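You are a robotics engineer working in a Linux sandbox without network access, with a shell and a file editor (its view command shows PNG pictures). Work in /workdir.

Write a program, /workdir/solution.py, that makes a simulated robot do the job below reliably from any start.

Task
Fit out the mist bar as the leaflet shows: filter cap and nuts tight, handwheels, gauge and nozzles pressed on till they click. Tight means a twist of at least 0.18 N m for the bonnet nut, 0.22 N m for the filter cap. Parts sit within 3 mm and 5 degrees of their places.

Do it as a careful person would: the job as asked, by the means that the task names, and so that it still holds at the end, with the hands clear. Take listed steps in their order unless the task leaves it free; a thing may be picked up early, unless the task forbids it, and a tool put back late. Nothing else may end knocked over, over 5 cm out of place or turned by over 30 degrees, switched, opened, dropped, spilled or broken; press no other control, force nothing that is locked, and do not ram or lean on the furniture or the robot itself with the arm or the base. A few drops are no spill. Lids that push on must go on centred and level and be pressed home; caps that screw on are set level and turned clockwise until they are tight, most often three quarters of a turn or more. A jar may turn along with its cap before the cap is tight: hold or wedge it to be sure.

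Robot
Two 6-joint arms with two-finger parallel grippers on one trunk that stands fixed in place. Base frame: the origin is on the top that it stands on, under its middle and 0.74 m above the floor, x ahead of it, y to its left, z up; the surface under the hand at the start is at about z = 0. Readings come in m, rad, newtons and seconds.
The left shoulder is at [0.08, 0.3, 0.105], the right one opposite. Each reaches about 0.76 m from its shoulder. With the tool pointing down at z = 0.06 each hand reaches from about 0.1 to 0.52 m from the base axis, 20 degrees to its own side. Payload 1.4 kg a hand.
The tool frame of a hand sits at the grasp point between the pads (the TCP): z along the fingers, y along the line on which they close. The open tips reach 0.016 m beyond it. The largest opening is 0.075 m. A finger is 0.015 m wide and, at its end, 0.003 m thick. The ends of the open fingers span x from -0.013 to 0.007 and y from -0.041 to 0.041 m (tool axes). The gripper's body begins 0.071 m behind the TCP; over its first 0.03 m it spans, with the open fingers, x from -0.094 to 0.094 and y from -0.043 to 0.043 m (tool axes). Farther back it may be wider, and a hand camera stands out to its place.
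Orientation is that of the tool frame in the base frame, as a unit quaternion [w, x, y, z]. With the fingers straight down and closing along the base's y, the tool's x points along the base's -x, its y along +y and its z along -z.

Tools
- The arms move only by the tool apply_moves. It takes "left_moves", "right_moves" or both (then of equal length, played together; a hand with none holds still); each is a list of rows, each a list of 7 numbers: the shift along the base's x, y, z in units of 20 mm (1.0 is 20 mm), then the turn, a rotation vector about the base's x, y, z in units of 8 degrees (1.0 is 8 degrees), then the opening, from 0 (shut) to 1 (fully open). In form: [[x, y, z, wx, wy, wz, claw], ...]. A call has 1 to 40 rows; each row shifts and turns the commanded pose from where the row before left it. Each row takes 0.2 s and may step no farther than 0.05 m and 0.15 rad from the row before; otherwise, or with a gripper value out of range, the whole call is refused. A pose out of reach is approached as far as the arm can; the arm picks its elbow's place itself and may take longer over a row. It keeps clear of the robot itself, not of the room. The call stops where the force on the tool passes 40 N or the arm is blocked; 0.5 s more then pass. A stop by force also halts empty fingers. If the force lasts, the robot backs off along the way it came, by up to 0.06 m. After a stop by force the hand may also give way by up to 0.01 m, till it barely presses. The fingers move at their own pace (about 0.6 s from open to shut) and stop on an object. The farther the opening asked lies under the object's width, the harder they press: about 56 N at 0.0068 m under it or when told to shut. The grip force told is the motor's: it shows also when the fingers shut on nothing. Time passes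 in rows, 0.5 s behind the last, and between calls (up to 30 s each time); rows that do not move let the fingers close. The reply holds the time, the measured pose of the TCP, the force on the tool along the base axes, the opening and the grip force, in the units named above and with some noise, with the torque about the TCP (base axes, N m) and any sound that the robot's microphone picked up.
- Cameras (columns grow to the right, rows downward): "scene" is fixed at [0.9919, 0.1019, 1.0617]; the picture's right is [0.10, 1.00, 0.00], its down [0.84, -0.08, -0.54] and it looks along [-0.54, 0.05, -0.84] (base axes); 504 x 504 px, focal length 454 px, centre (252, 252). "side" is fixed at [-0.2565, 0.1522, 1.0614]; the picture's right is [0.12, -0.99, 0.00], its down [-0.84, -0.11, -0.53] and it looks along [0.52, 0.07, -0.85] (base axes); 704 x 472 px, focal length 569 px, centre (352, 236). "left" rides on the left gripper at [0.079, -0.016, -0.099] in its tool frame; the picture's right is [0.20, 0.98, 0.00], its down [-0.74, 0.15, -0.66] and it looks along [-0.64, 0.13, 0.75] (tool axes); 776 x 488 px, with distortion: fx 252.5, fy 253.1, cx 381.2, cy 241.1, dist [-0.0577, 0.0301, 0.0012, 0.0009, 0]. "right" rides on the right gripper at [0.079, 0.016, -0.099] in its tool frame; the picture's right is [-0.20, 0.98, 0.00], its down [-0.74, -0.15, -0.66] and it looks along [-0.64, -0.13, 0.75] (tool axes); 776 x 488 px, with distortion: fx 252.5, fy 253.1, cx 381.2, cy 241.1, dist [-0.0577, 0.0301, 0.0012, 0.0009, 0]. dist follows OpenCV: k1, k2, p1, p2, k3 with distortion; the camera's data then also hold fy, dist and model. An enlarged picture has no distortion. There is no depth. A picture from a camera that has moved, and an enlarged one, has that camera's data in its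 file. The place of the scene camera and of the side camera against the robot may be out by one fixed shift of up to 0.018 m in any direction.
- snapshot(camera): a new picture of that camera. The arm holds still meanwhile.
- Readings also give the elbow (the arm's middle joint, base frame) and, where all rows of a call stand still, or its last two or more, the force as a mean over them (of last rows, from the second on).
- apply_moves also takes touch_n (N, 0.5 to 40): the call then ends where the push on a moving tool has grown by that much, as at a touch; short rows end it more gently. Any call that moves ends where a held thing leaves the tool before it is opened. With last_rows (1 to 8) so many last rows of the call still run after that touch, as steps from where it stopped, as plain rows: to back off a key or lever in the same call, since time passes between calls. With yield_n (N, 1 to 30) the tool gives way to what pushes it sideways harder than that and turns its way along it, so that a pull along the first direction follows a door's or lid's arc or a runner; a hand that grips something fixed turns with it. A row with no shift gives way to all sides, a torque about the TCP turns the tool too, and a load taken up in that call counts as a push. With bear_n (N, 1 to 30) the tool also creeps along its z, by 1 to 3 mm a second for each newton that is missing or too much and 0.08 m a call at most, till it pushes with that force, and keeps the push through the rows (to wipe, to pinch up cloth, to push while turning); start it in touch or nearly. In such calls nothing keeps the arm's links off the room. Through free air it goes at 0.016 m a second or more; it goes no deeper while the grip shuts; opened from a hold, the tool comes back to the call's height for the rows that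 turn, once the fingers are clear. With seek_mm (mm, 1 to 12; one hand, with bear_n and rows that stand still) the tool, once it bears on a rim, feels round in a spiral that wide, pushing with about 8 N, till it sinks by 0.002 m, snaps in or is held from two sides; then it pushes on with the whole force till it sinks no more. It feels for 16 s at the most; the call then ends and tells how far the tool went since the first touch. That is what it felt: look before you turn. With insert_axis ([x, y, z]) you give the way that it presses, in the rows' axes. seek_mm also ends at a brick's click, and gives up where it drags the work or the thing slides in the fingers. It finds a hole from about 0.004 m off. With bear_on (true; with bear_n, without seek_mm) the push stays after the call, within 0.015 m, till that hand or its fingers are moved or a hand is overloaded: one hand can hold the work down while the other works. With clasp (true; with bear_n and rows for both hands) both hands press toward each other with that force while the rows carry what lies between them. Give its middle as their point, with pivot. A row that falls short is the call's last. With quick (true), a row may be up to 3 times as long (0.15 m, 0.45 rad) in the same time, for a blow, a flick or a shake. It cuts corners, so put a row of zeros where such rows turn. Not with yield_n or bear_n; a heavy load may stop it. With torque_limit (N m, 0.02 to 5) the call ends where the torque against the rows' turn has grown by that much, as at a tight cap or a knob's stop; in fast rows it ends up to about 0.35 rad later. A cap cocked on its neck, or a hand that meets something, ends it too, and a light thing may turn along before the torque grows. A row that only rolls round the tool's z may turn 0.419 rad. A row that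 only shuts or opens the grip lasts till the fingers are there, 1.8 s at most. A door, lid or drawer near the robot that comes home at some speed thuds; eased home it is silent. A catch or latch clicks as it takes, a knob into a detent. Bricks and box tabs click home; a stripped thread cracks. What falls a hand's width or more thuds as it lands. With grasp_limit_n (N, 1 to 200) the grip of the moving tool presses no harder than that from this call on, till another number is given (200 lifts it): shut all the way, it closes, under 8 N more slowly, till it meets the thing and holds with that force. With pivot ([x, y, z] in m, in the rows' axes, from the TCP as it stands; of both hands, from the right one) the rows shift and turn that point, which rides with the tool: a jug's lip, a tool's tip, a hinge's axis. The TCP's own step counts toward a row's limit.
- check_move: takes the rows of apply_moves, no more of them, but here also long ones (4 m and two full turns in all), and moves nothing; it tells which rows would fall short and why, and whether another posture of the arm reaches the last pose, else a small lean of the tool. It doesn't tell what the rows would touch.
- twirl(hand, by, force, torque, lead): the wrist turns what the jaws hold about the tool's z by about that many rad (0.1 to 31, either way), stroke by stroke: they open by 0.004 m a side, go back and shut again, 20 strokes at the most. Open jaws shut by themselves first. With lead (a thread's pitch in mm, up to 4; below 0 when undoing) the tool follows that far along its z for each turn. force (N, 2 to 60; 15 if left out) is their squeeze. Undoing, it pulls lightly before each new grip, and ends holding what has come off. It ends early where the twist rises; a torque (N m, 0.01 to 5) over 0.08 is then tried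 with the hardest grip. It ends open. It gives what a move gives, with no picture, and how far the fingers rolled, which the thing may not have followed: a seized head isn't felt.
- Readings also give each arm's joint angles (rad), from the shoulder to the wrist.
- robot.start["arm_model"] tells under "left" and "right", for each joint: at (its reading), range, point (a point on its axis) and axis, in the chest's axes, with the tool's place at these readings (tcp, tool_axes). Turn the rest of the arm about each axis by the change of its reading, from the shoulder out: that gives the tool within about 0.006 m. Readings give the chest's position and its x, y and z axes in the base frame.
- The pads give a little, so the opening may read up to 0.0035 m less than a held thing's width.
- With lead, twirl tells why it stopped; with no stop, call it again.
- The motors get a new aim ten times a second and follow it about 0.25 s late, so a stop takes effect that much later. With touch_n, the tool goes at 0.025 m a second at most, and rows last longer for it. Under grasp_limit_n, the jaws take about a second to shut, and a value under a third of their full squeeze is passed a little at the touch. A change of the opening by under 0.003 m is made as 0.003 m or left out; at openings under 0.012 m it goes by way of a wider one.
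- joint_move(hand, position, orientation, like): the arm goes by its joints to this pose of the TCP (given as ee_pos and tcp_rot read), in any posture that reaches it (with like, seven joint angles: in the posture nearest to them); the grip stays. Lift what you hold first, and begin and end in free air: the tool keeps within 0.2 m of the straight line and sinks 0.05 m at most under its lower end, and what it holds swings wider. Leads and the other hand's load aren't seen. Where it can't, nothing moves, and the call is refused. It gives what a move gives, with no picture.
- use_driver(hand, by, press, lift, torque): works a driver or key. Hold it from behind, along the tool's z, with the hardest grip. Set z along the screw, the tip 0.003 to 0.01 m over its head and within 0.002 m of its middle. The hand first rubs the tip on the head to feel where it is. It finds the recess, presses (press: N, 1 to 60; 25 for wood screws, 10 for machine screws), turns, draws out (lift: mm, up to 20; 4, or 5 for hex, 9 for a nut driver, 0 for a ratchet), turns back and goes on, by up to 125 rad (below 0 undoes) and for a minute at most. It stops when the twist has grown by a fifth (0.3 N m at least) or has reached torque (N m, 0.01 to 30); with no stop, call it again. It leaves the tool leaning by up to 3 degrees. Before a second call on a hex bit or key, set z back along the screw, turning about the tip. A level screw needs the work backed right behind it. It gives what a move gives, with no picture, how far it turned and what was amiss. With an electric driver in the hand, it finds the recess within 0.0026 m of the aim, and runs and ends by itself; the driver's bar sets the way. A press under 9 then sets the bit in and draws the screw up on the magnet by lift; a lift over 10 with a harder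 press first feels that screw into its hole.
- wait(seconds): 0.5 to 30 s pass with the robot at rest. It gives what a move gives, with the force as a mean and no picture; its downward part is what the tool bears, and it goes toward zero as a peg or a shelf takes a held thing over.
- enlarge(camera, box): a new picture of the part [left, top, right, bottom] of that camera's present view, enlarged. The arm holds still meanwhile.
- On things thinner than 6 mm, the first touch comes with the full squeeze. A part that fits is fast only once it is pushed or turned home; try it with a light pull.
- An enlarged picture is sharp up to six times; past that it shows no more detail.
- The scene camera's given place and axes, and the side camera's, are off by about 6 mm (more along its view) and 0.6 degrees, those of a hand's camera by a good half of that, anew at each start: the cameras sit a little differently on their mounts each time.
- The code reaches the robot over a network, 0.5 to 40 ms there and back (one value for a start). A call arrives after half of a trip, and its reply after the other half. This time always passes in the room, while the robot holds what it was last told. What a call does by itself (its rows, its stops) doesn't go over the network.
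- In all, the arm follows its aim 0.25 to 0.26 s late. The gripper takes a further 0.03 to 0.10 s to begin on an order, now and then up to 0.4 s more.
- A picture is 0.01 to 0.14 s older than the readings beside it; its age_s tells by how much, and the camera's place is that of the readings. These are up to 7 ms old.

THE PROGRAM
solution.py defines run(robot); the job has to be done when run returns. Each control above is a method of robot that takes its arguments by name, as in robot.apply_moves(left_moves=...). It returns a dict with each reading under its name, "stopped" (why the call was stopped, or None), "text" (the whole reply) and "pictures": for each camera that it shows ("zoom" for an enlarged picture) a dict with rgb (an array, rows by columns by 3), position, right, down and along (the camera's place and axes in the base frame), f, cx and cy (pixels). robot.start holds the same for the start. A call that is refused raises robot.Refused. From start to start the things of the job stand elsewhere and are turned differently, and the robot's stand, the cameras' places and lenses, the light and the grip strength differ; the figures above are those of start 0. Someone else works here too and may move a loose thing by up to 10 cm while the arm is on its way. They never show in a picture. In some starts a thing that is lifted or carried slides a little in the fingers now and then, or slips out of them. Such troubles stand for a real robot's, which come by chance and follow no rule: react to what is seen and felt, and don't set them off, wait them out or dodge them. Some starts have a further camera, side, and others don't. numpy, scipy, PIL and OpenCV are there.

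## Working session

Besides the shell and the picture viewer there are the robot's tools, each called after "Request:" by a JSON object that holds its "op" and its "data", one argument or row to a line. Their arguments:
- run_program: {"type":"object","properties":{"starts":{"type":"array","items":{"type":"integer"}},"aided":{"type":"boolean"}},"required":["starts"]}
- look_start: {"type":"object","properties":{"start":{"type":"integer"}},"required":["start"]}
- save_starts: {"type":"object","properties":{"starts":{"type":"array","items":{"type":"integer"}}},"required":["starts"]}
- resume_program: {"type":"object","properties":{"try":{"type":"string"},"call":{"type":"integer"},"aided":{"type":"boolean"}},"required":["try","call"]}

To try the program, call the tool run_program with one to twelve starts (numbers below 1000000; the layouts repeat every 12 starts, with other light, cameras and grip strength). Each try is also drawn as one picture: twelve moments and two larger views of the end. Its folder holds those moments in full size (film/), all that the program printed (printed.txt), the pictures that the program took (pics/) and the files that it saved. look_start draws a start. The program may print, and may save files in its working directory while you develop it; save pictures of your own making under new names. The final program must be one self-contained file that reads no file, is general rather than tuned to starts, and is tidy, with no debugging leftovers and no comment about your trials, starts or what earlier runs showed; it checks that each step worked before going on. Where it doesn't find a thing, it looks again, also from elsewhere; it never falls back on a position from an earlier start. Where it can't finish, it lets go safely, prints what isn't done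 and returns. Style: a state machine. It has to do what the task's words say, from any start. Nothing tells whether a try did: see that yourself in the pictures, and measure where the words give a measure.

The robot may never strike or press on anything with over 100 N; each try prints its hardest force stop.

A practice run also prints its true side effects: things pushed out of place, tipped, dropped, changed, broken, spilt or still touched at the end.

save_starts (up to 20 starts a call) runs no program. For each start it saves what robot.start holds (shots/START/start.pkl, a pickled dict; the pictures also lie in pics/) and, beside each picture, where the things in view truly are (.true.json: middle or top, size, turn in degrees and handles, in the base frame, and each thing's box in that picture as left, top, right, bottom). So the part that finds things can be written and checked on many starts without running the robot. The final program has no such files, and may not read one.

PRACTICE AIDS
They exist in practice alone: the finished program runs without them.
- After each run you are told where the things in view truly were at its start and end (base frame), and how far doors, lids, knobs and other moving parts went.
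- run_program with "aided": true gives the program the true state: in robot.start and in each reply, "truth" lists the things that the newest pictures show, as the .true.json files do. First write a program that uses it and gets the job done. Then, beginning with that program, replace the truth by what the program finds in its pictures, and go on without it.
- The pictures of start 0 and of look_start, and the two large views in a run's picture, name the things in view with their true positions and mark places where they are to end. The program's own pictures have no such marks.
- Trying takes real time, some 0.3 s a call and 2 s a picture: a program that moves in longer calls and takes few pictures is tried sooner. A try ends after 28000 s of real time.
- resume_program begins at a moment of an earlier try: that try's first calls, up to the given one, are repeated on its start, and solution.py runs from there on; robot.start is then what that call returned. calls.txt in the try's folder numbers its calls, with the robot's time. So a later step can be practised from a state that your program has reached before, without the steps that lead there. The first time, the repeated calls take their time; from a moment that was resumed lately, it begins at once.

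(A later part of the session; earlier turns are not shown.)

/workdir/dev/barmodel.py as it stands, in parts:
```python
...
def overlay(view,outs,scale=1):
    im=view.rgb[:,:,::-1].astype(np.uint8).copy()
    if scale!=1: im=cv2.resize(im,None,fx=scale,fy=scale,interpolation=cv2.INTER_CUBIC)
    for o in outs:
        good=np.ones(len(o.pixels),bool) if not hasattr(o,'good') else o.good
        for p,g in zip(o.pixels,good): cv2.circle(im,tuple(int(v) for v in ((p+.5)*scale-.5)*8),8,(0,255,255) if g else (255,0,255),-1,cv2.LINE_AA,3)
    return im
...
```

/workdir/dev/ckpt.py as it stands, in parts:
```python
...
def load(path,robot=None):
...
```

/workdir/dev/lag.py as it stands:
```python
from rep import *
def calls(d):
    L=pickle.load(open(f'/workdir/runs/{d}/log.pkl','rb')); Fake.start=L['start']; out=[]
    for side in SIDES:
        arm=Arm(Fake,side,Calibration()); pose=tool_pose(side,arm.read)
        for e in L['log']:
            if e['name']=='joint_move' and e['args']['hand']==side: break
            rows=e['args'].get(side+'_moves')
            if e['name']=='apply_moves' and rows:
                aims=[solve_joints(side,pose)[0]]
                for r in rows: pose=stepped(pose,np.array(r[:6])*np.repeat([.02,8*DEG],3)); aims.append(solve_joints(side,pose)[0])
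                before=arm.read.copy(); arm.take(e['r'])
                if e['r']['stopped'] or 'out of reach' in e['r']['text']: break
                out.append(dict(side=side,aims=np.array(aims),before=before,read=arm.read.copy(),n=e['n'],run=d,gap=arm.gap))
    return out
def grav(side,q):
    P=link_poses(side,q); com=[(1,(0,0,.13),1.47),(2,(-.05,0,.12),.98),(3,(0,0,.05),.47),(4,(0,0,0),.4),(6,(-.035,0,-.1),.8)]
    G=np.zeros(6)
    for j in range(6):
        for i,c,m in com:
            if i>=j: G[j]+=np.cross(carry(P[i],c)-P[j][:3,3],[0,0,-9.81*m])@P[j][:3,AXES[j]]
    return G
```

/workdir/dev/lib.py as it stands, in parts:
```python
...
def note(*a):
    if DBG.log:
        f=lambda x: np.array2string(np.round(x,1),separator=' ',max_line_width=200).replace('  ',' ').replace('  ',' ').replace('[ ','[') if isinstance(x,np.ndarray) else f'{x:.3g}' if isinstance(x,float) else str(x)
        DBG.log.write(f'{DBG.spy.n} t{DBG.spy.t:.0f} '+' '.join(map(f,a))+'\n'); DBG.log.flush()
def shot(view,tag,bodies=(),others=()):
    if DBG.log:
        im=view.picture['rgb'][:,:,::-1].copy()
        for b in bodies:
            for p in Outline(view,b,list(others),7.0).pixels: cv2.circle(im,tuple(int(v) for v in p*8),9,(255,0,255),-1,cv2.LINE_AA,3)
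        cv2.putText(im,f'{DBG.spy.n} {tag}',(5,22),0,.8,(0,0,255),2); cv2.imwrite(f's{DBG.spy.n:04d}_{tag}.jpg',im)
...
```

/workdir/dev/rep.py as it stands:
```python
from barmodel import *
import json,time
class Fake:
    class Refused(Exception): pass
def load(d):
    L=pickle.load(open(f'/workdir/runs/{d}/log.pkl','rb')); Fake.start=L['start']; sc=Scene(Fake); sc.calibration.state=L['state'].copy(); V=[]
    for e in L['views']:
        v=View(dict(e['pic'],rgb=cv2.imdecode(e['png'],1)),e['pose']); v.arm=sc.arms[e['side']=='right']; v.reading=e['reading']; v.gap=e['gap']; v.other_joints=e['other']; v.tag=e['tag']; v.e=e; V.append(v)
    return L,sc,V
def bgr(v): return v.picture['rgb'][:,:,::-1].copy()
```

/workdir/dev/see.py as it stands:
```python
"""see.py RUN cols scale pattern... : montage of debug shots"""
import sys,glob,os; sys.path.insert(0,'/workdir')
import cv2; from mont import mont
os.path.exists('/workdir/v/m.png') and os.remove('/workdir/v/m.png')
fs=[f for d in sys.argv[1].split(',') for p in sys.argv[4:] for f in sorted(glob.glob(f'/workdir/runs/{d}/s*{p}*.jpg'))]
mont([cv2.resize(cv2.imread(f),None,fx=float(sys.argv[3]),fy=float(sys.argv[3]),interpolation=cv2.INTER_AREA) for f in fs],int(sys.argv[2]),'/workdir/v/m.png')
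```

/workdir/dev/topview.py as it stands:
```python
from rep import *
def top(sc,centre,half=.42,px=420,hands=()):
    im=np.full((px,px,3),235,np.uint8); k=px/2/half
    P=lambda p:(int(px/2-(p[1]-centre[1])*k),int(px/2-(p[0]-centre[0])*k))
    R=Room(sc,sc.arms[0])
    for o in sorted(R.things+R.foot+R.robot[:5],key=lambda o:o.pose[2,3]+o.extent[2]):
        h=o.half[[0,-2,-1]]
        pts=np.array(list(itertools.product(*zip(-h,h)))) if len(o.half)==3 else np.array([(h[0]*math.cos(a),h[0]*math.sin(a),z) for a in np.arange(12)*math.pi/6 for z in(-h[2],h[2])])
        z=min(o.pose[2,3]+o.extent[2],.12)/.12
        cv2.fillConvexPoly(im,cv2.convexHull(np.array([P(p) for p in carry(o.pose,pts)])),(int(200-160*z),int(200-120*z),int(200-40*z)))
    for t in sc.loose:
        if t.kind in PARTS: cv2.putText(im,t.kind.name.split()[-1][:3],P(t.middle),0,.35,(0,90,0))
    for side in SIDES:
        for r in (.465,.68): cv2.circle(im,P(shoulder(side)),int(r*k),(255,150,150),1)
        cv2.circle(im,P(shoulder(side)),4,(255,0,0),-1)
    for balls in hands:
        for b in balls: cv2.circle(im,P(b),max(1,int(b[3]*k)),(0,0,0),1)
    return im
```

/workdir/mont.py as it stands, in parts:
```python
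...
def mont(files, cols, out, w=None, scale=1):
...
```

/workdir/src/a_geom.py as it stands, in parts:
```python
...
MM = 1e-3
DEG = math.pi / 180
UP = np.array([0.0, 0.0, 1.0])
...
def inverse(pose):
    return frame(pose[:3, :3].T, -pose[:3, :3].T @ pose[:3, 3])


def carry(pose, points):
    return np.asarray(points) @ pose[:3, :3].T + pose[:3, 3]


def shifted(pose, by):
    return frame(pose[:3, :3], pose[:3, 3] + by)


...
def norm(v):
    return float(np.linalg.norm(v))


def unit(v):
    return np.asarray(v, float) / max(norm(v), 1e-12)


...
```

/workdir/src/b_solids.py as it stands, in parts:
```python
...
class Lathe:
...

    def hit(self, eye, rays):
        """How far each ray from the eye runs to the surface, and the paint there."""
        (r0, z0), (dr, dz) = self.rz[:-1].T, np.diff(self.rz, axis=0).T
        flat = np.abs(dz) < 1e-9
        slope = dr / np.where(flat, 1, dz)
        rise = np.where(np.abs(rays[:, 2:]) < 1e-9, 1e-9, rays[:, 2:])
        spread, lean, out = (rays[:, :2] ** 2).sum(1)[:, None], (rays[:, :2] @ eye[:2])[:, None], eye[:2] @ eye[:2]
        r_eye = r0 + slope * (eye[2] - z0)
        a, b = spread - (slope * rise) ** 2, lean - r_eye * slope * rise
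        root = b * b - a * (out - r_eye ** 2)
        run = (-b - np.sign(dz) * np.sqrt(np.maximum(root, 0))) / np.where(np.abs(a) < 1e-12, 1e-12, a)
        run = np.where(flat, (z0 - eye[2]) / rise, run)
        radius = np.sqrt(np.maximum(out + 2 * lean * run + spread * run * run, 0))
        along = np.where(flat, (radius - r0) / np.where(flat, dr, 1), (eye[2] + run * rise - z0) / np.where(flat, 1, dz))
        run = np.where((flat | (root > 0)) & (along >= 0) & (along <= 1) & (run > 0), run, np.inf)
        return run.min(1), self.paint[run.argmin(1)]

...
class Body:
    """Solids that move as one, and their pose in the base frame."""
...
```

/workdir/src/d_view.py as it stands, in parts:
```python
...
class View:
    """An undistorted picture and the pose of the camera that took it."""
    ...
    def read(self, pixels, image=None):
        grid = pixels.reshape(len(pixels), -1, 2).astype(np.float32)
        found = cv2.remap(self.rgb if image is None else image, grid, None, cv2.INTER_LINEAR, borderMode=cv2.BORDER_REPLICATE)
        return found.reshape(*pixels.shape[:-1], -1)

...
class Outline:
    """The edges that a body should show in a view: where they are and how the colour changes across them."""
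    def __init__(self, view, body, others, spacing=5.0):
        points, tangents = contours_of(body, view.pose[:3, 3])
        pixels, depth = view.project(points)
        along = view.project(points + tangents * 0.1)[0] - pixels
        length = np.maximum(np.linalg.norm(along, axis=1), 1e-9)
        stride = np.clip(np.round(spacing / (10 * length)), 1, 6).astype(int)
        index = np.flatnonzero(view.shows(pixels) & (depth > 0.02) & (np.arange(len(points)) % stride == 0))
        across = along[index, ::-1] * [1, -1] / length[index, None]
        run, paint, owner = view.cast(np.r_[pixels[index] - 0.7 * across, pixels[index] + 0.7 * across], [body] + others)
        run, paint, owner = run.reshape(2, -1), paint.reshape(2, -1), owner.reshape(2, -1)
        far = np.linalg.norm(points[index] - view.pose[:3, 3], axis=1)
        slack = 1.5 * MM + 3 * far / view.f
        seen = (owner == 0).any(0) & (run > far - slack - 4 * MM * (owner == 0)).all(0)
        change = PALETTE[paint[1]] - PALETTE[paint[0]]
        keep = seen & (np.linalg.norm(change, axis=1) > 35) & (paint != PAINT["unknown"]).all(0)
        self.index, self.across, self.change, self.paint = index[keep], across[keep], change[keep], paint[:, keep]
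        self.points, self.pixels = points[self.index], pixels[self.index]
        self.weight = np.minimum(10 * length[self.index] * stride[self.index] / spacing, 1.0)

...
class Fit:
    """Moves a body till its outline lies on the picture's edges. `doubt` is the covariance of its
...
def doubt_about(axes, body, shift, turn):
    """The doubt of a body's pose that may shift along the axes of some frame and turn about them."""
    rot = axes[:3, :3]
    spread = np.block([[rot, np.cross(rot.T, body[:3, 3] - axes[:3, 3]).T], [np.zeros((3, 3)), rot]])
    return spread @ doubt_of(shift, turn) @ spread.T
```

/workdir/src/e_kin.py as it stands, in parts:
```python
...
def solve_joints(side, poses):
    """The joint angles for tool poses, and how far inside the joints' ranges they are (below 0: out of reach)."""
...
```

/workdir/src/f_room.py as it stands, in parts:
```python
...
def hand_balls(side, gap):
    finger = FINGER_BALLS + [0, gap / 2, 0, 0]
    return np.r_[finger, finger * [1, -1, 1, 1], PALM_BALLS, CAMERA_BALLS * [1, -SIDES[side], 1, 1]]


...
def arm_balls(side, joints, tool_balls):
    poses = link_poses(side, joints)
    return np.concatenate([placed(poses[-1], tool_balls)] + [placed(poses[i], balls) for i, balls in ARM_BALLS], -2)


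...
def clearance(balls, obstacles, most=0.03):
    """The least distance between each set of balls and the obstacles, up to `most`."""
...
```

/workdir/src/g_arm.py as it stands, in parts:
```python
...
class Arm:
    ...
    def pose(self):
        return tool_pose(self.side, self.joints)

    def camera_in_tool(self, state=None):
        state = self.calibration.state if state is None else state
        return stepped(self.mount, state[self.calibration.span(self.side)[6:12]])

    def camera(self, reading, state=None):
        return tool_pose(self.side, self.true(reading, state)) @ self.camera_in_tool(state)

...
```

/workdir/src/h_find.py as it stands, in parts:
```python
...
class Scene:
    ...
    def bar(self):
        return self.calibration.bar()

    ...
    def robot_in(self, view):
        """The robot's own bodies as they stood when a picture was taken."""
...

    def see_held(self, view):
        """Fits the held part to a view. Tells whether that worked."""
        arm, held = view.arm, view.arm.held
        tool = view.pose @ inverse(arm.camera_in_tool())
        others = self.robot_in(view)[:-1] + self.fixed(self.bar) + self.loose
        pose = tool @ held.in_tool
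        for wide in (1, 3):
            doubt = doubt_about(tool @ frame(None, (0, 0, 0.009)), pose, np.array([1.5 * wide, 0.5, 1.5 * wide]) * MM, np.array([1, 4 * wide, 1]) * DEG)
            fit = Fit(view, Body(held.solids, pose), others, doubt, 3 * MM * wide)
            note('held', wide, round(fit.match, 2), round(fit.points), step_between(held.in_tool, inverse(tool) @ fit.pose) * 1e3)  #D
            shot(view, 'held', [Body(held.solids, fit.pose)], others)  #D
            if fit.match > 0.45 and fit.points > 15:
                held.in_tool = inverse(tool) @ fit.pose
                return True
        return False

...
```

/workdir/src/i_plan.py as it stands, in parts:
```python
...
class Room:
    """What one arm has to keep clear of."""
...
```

View /workdir/v/m.png

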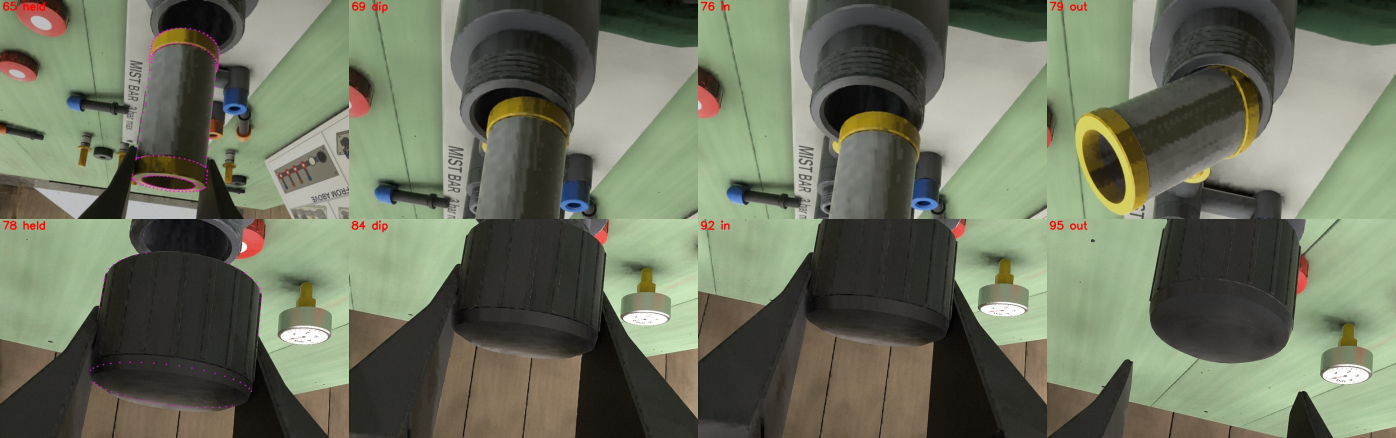

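```bash
cd /workdir && cat > dev/t32.py <<'EOF'
from lag import *
import ckpt
from topview import top
job,name,n=ckpt.load(glob.glob('/workdir/runs/017_start9/c0062_grasp.pkl')[0],Fake); m=job.move; sc=job.scene
q,_=solve_joints('left',job.tool); R=Room(sc,m.arm,[m.thing]); b=arm_balls('left',q,hand_balls('left',m.pick.opening))
d=clearance(b[:,None],R.things); i=np.argsort(d)[:3]; print(q,d[i],i,len(b),carry(inverse(job.tool),b[i,:3]), 'open',m.pick.opening,m.arm.gap)
for c in calls('017_start9'):
    if c['side']=='left' and c['n'] in(61,63,64,71,73,75): a=c['aims']; print(c['n'],c['read'],'moved',np.round((c['read']-c['before'])*1e3),'lead',np.round((a[-2]-c['read'])*1e3))
L=pickle.load(open('/workdir/runs/017_start9/log.pkl','rb'))
for e in L['log'][60:64]: print(e['n'],e['r'].get('left_contact_force'),e['r']['text'][:60].replace('\n',' '))
EOF
python3 dev/t32.py; python3 dev/see.py 017_start9 2 .8 pick
```

```text
[-0.3301  0.818   0.9364  0.9783  0.337   0.6457] [0.03 0.03 0.03] [0 1 2] 192 [[0.0065 0.0234 0.0145]
 [0.0065 0.0236 0.0112]
 [0.0065 0.0237 0.008 ]] open 0.0438 0.0441
61 [-0.3422  0.8316  0.7435  1.1122  0.3229  0.6809] moved [  704.  1156. -1354.   310.  -340.  2318.] lead [ 10.  24. -17.  12. -13.  11.]
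63 [-0.3584  0.7914  0.9318  0.9265  0.3229  0.674 ] moved [ -16.  -40.  188. -186.   -0.   -7.] lead [ -8. -18.  10.   1.   2.  -7.]
64 [-0.3576  0.7877  0.9271  0.9407  0.3336  0.6751] moved [ 1. -4. -5. 14. 11.  1.] lead [ 3. 16. -1.  1. -9.  1.]
71 [ 0.2022  0.9016  0.8527  0.7349 -0.2903 -0.354 ] moved [-497.  -34.  181. -336. -838. 1398.] lead [-10. -21. -11.  -3. -15.  13.]
73 [ 0.2158  0.9167  0.9611  0.6117 -0.293  -0.3461] moved [  14.   15.  108. -123.   -3.    8.] lead [ 10.  30.   9. -18. -14.  10.]
75 [ 0.2155  0.9037  0.8582  0.7362 -0.293  -0.3461] moved [  -0.  -13. -104.  126.    0.   -0.] lead [  1. -21. -43.  26.   2.   1.]
61 [-5.6, 1.5, -2.9] time_s: 172.4 left_ee_pos: [0.5552, 0.0955, 0.1108] left_tcp
62 None 2.05 times; it has an f, cx and cy of its own
63 [-7.2, 2.6, -2.4] time_s: 176.5 left_ee_pos: [0.5585, 0.0848, 0.0846] left_tcp
64 [-9.2, 3.0, -3.0] time_s: 179.2 left_ee_pos: [0.5559, 0.0844, 0.0872] left_tcp
```

View /workdir/v/m.png

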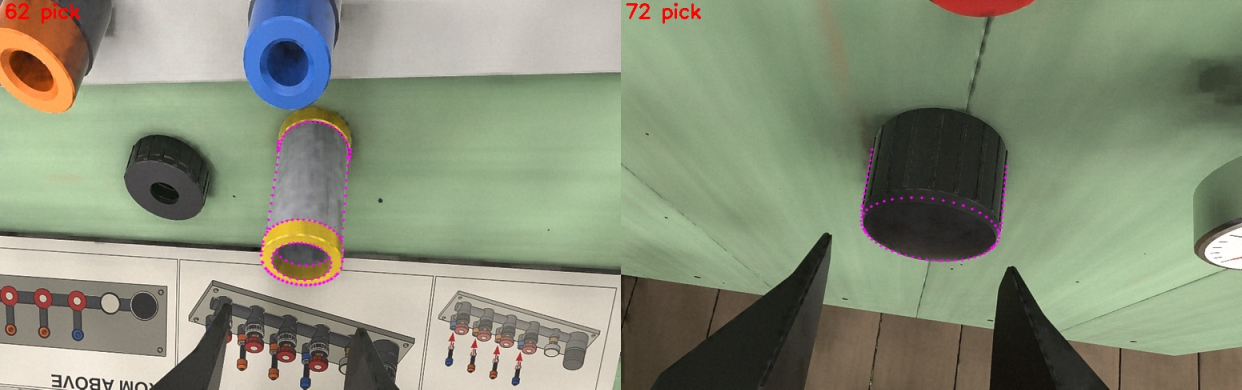

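```bash
cd /workdir && python3 - <<'EOF'
p='/workdir/src/d_view.py'; s=open(p).read()
s=s.replace("(run > far - slack - 4 * MM * (owner == 0)).all(0)","((run > far - slack - 4 * MM * (owner == 0)) | (owner < 0)).all(0)")
open(p,'w').write(s)
p='/workdir/src/h_find.py'; s=open(p).read()
s=s.replace('''    def see_held(self''','''    def see_seat(self, view, seat):
        """Shifts a view so that it agrees with the post of a seat and with what stands on it. Tells whether that worked."""
        def here(pose):
            return norm(pose[:2, 3] - seat.pose[:2, 3]) < 5 * MM and pose[2, 2] > 0.9

        solids = [solid for solid in BAR if isinstance(solid, Lathe) and here(solid.pose)]
        others = [Body([solid for solid in BAR + HOSE + WALL if solid not in solids], self.bar)] + self.robot_in(view) + self.loose
        others += [Body(thing.solids, self.bar @ thing.pose) for thing in self.fitted if not here(thing.pose)]
        solids += [thing.solids[0].moved(thing.pose) for thing in self.fitted if here(thing.pose)]
        mouth = self.bar @ shifted(seat.pose, (seat.entry - seat.home) * UP)
        fit = Fit(view, Body(solids, self.bar), others, doubt_about(mouth, self.bar, 1.2 * MM, 0.3 * DEG), 4 * MM)
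        note('seat', round(fit.match, 2), round(fit.points), (carry(inverse(mouth) @ fit.pose @ inverse(self.bar), mouth[:3, 3])) * 1e3)  #D
        shot(view, 'seat', [Body(solids, fit.pose)], others)  #D
        if fit.match > 0.35 and fit.points > 15:
            view.pose = self.bar @ inverse(fit.pose) @ view.pose
            view.slip = view.arm.camera(view.reading) @ inverse(view.pose)
        return fit.match > 0.35 and fit.points > 15

    def see_held(self''')
open(p,'w').write(s)
p='/workdir/src/b_solids.py'; s=open(p).read()
s=s.replace('''    def hit(self, eye, rays):
        """How far''','''    def moved(self, pose):
        twin = copy.copy(self)
        twin.pose = pose
        return twin

    def hit(self, eye, rays):
        """How far''',1)
open(p,'w').write(s)
p='/workdir/src/a_geom.py'; s=open(p).read()
open(p,'w').write("import copy\n"+s)
EOF
cat > dev/t33.py <<'EOF'
from rep import *
import ckpt,lib
lib.note=lambda *a: print(*[np.round(x,1) if isinstance(x,np.ndarray) else x for x in a])
ims=[]
lib.shot=lambda v,t,b=(),o=(): ims.append(overlay(v,[Outline(v,x,list(o),5) for x in b]))
for d,ck,ns in (('017_start3','c0065_insert',(65,69,76)),('015_start9','c0067_insert',(67,))):
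  L=pickle.load(open(f'/workdir/runs/{d}/log.pkl','rb'))
  if d[2]=='5': break
  job,_,_=ckpt.load(f'/workdir/runs/{d}/{ck}.pkl',Fake); sc=job.scene; arm=job.move.arm; seat=job.move.seat
  for e in L['views']:
    if e['n'] in ns:
        v=View(dict(e['pic'],rgb=cv2.imdecode(e['png'],1)),None); v.arm=arm; v.reading=e['reading']; v.gap=e['gap']; v.other_joints=e['other']; v.pose=inverse(job.slip)@arm.camera(v.reading)
        f=lambda: np.round((inverse(sc.bar@seat.pose)@v.pose@inverse(arm.camera_in_tool())@arm.held.in_tool)[:3,3]*1e3,1)
        print(e['n'],'before',f(),'view dir',np.round(unit((sc.bar@seat.pose)[:3,3]+[0,0,.045]-v.pose[:3,3])@sc.bar[:3,:3],2)); sc.see_seat(v,seat); sc.see_held(v); print('after',f())
os.remove('/workdir/v/m.png'); mont([cv2.resize(i,None,fx=.66,fy=.66) for i in ims[:6:2]+ims[1:6:2]],3,'/workdir/v/m.png')
EOF
python3 dev/t33.py
```

```text
65 before [-0.4 -5.  52.1] view dir [ 0.78  0.13 -0.62]
seat 0.99 58 [-2.  -1.3 -3.9]
held 1 0.64 124 [-0.  -0.   0.   0.1  0.3 -0. ]
after [ 1.7 -3.8 56. ]
69 before [ 1.7  1.2 45.4] view dir [ 0.8   0.1  -0.59]
seat 0.96 76 [ 1.4 -3.8  0.6]
held 1 0.63 57 [ 0.6 -0.2 -1.8  0.1 19.4  0.4]
after [-1.4  4.8 45.9]
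76 before [ 3.5  2.4 50.3] view dir [ 0.8   0.1  -0.59]
seat 0.92 77 [ 1.2 -3.6 -0.2]
held 1 0.66 58 [ 0.8  0.2 -1.1 -2.5 20.1  2.2]
after [ 1.   6.1 50.9]
```

View /workdir/v/m.png

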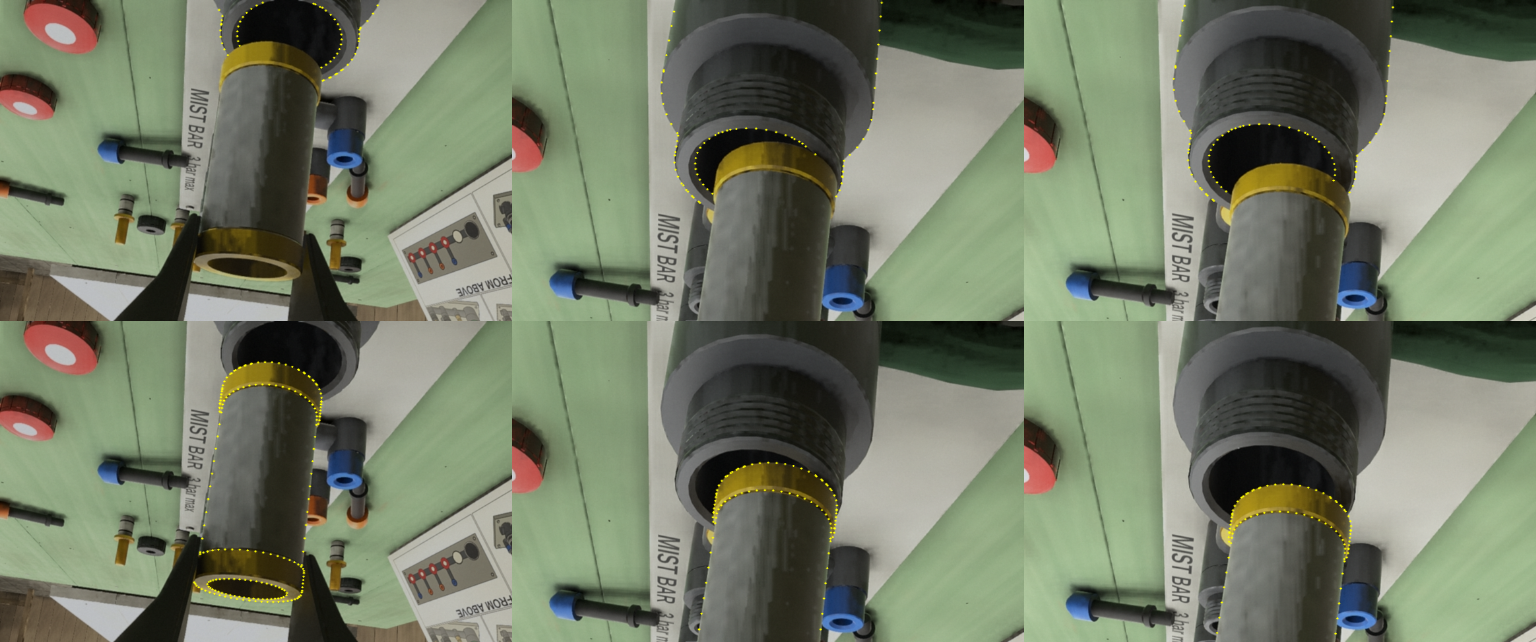

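```bash
cd /workdir; wc -l src/*.py dev/*.py; cat solution.py
```

```text
    87 src/a_geom.py
   162 src/b_solids.py
   115 src/c_models.py
   260 src/d_view.py
    79 src/e_kin.py
    98 src/f_room.py
   256 src/g_arm.py
   283 src/h_find.py
    99 src/i_plan.py
   165 src/j_grasp.py
    73 src/k_survey.py
   155 src/l_job.py
    71 dev/barmodel.py
    20 dev/cam.py
    28 dev/ckpt.py
    28 dev/drive.py
    50 dev/exp.py
    40 dev/exp2.py
    49 dev/kin.py
    22 dev/lag.py
    17 dev/lib.py
    17 dev/rect.py
    10 dev/rep.py
     6 dev/see.py
    54 dev/shapes.py
    10 dev/sol_exp1.py
    13 dev/spy.py
     9 dev/t1.py
    30 dev/t10.py
    28 dev/t11.py
    27 dev/t12.py
    49 dev/t13.py
    17 dev/t14.py
    12 dev/t15.py
    16 dev/t16.py
    18 dev/t17.py
     8 dev/t18.py
    30 dev/t19.py
    28 dev/t2.py
    17 dev/t20.py
    20 dev/t21.py
     6 dev/t22.py
    26 dev/t23.py
    15 dev/t24.py
    10 dev/t25.py
    16 dev/t26.py
    22 dev/t27.py
     5 dev/t28.py
    16 dev/t29.py
    14 dev/t3.py
    10 dev/t30.py
    22 dev/t31.py
    10 dev/t32.py
    15 dev/t33.py
    24 dev/t4.py
    31 dev/t5.py
    12 dev/t6.py
     6 dev/t7.py
    23 dev/t8.py
    27 dev/t9.py
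    18 dev/topview.py
  2904 total
import sys; sys.path.insert(0,'/workdir/dev')
from drive import *
lib.VERBOSE=True
def experiment(self):
    move=self.move; arm,seat=move.arm,move.seat; force=0
    shot(self.scene.look(arm,(self.scene.bar@seat.pose)[:3,3]+[0,0,.04],.04),'dip')
    for i in range(14):
        z=self.foot()[2]; at=(self.slip@self.scene.bar@seat.pose)[:3,3]
        arm.go(self.slip@self.tool_for(z-.006),.004,free=False,push=pushing(at,force)); note('F',force,self.foot()*1e3,arm.wrench[:3],arm.heard)
        if z-self.foot()[2]<.0025: force+=3
        if force>12 or z<-.012: break
    arm.follow(free=False); note('rest',self.foot()*1e3)
    shot(self.scene.look(arm,(self.scene.bar@seat.pose)[:3,3]+[0,0,.04],.04),'in')
    self.let_go(); shot(self.scene.look(arm,(self.scene.bar@seat.pose)[:3,3]+[0,0,.04],.04),'out')
    return None
Job.experiment=experiment
def run(robot): drive(robot,views=True)
```

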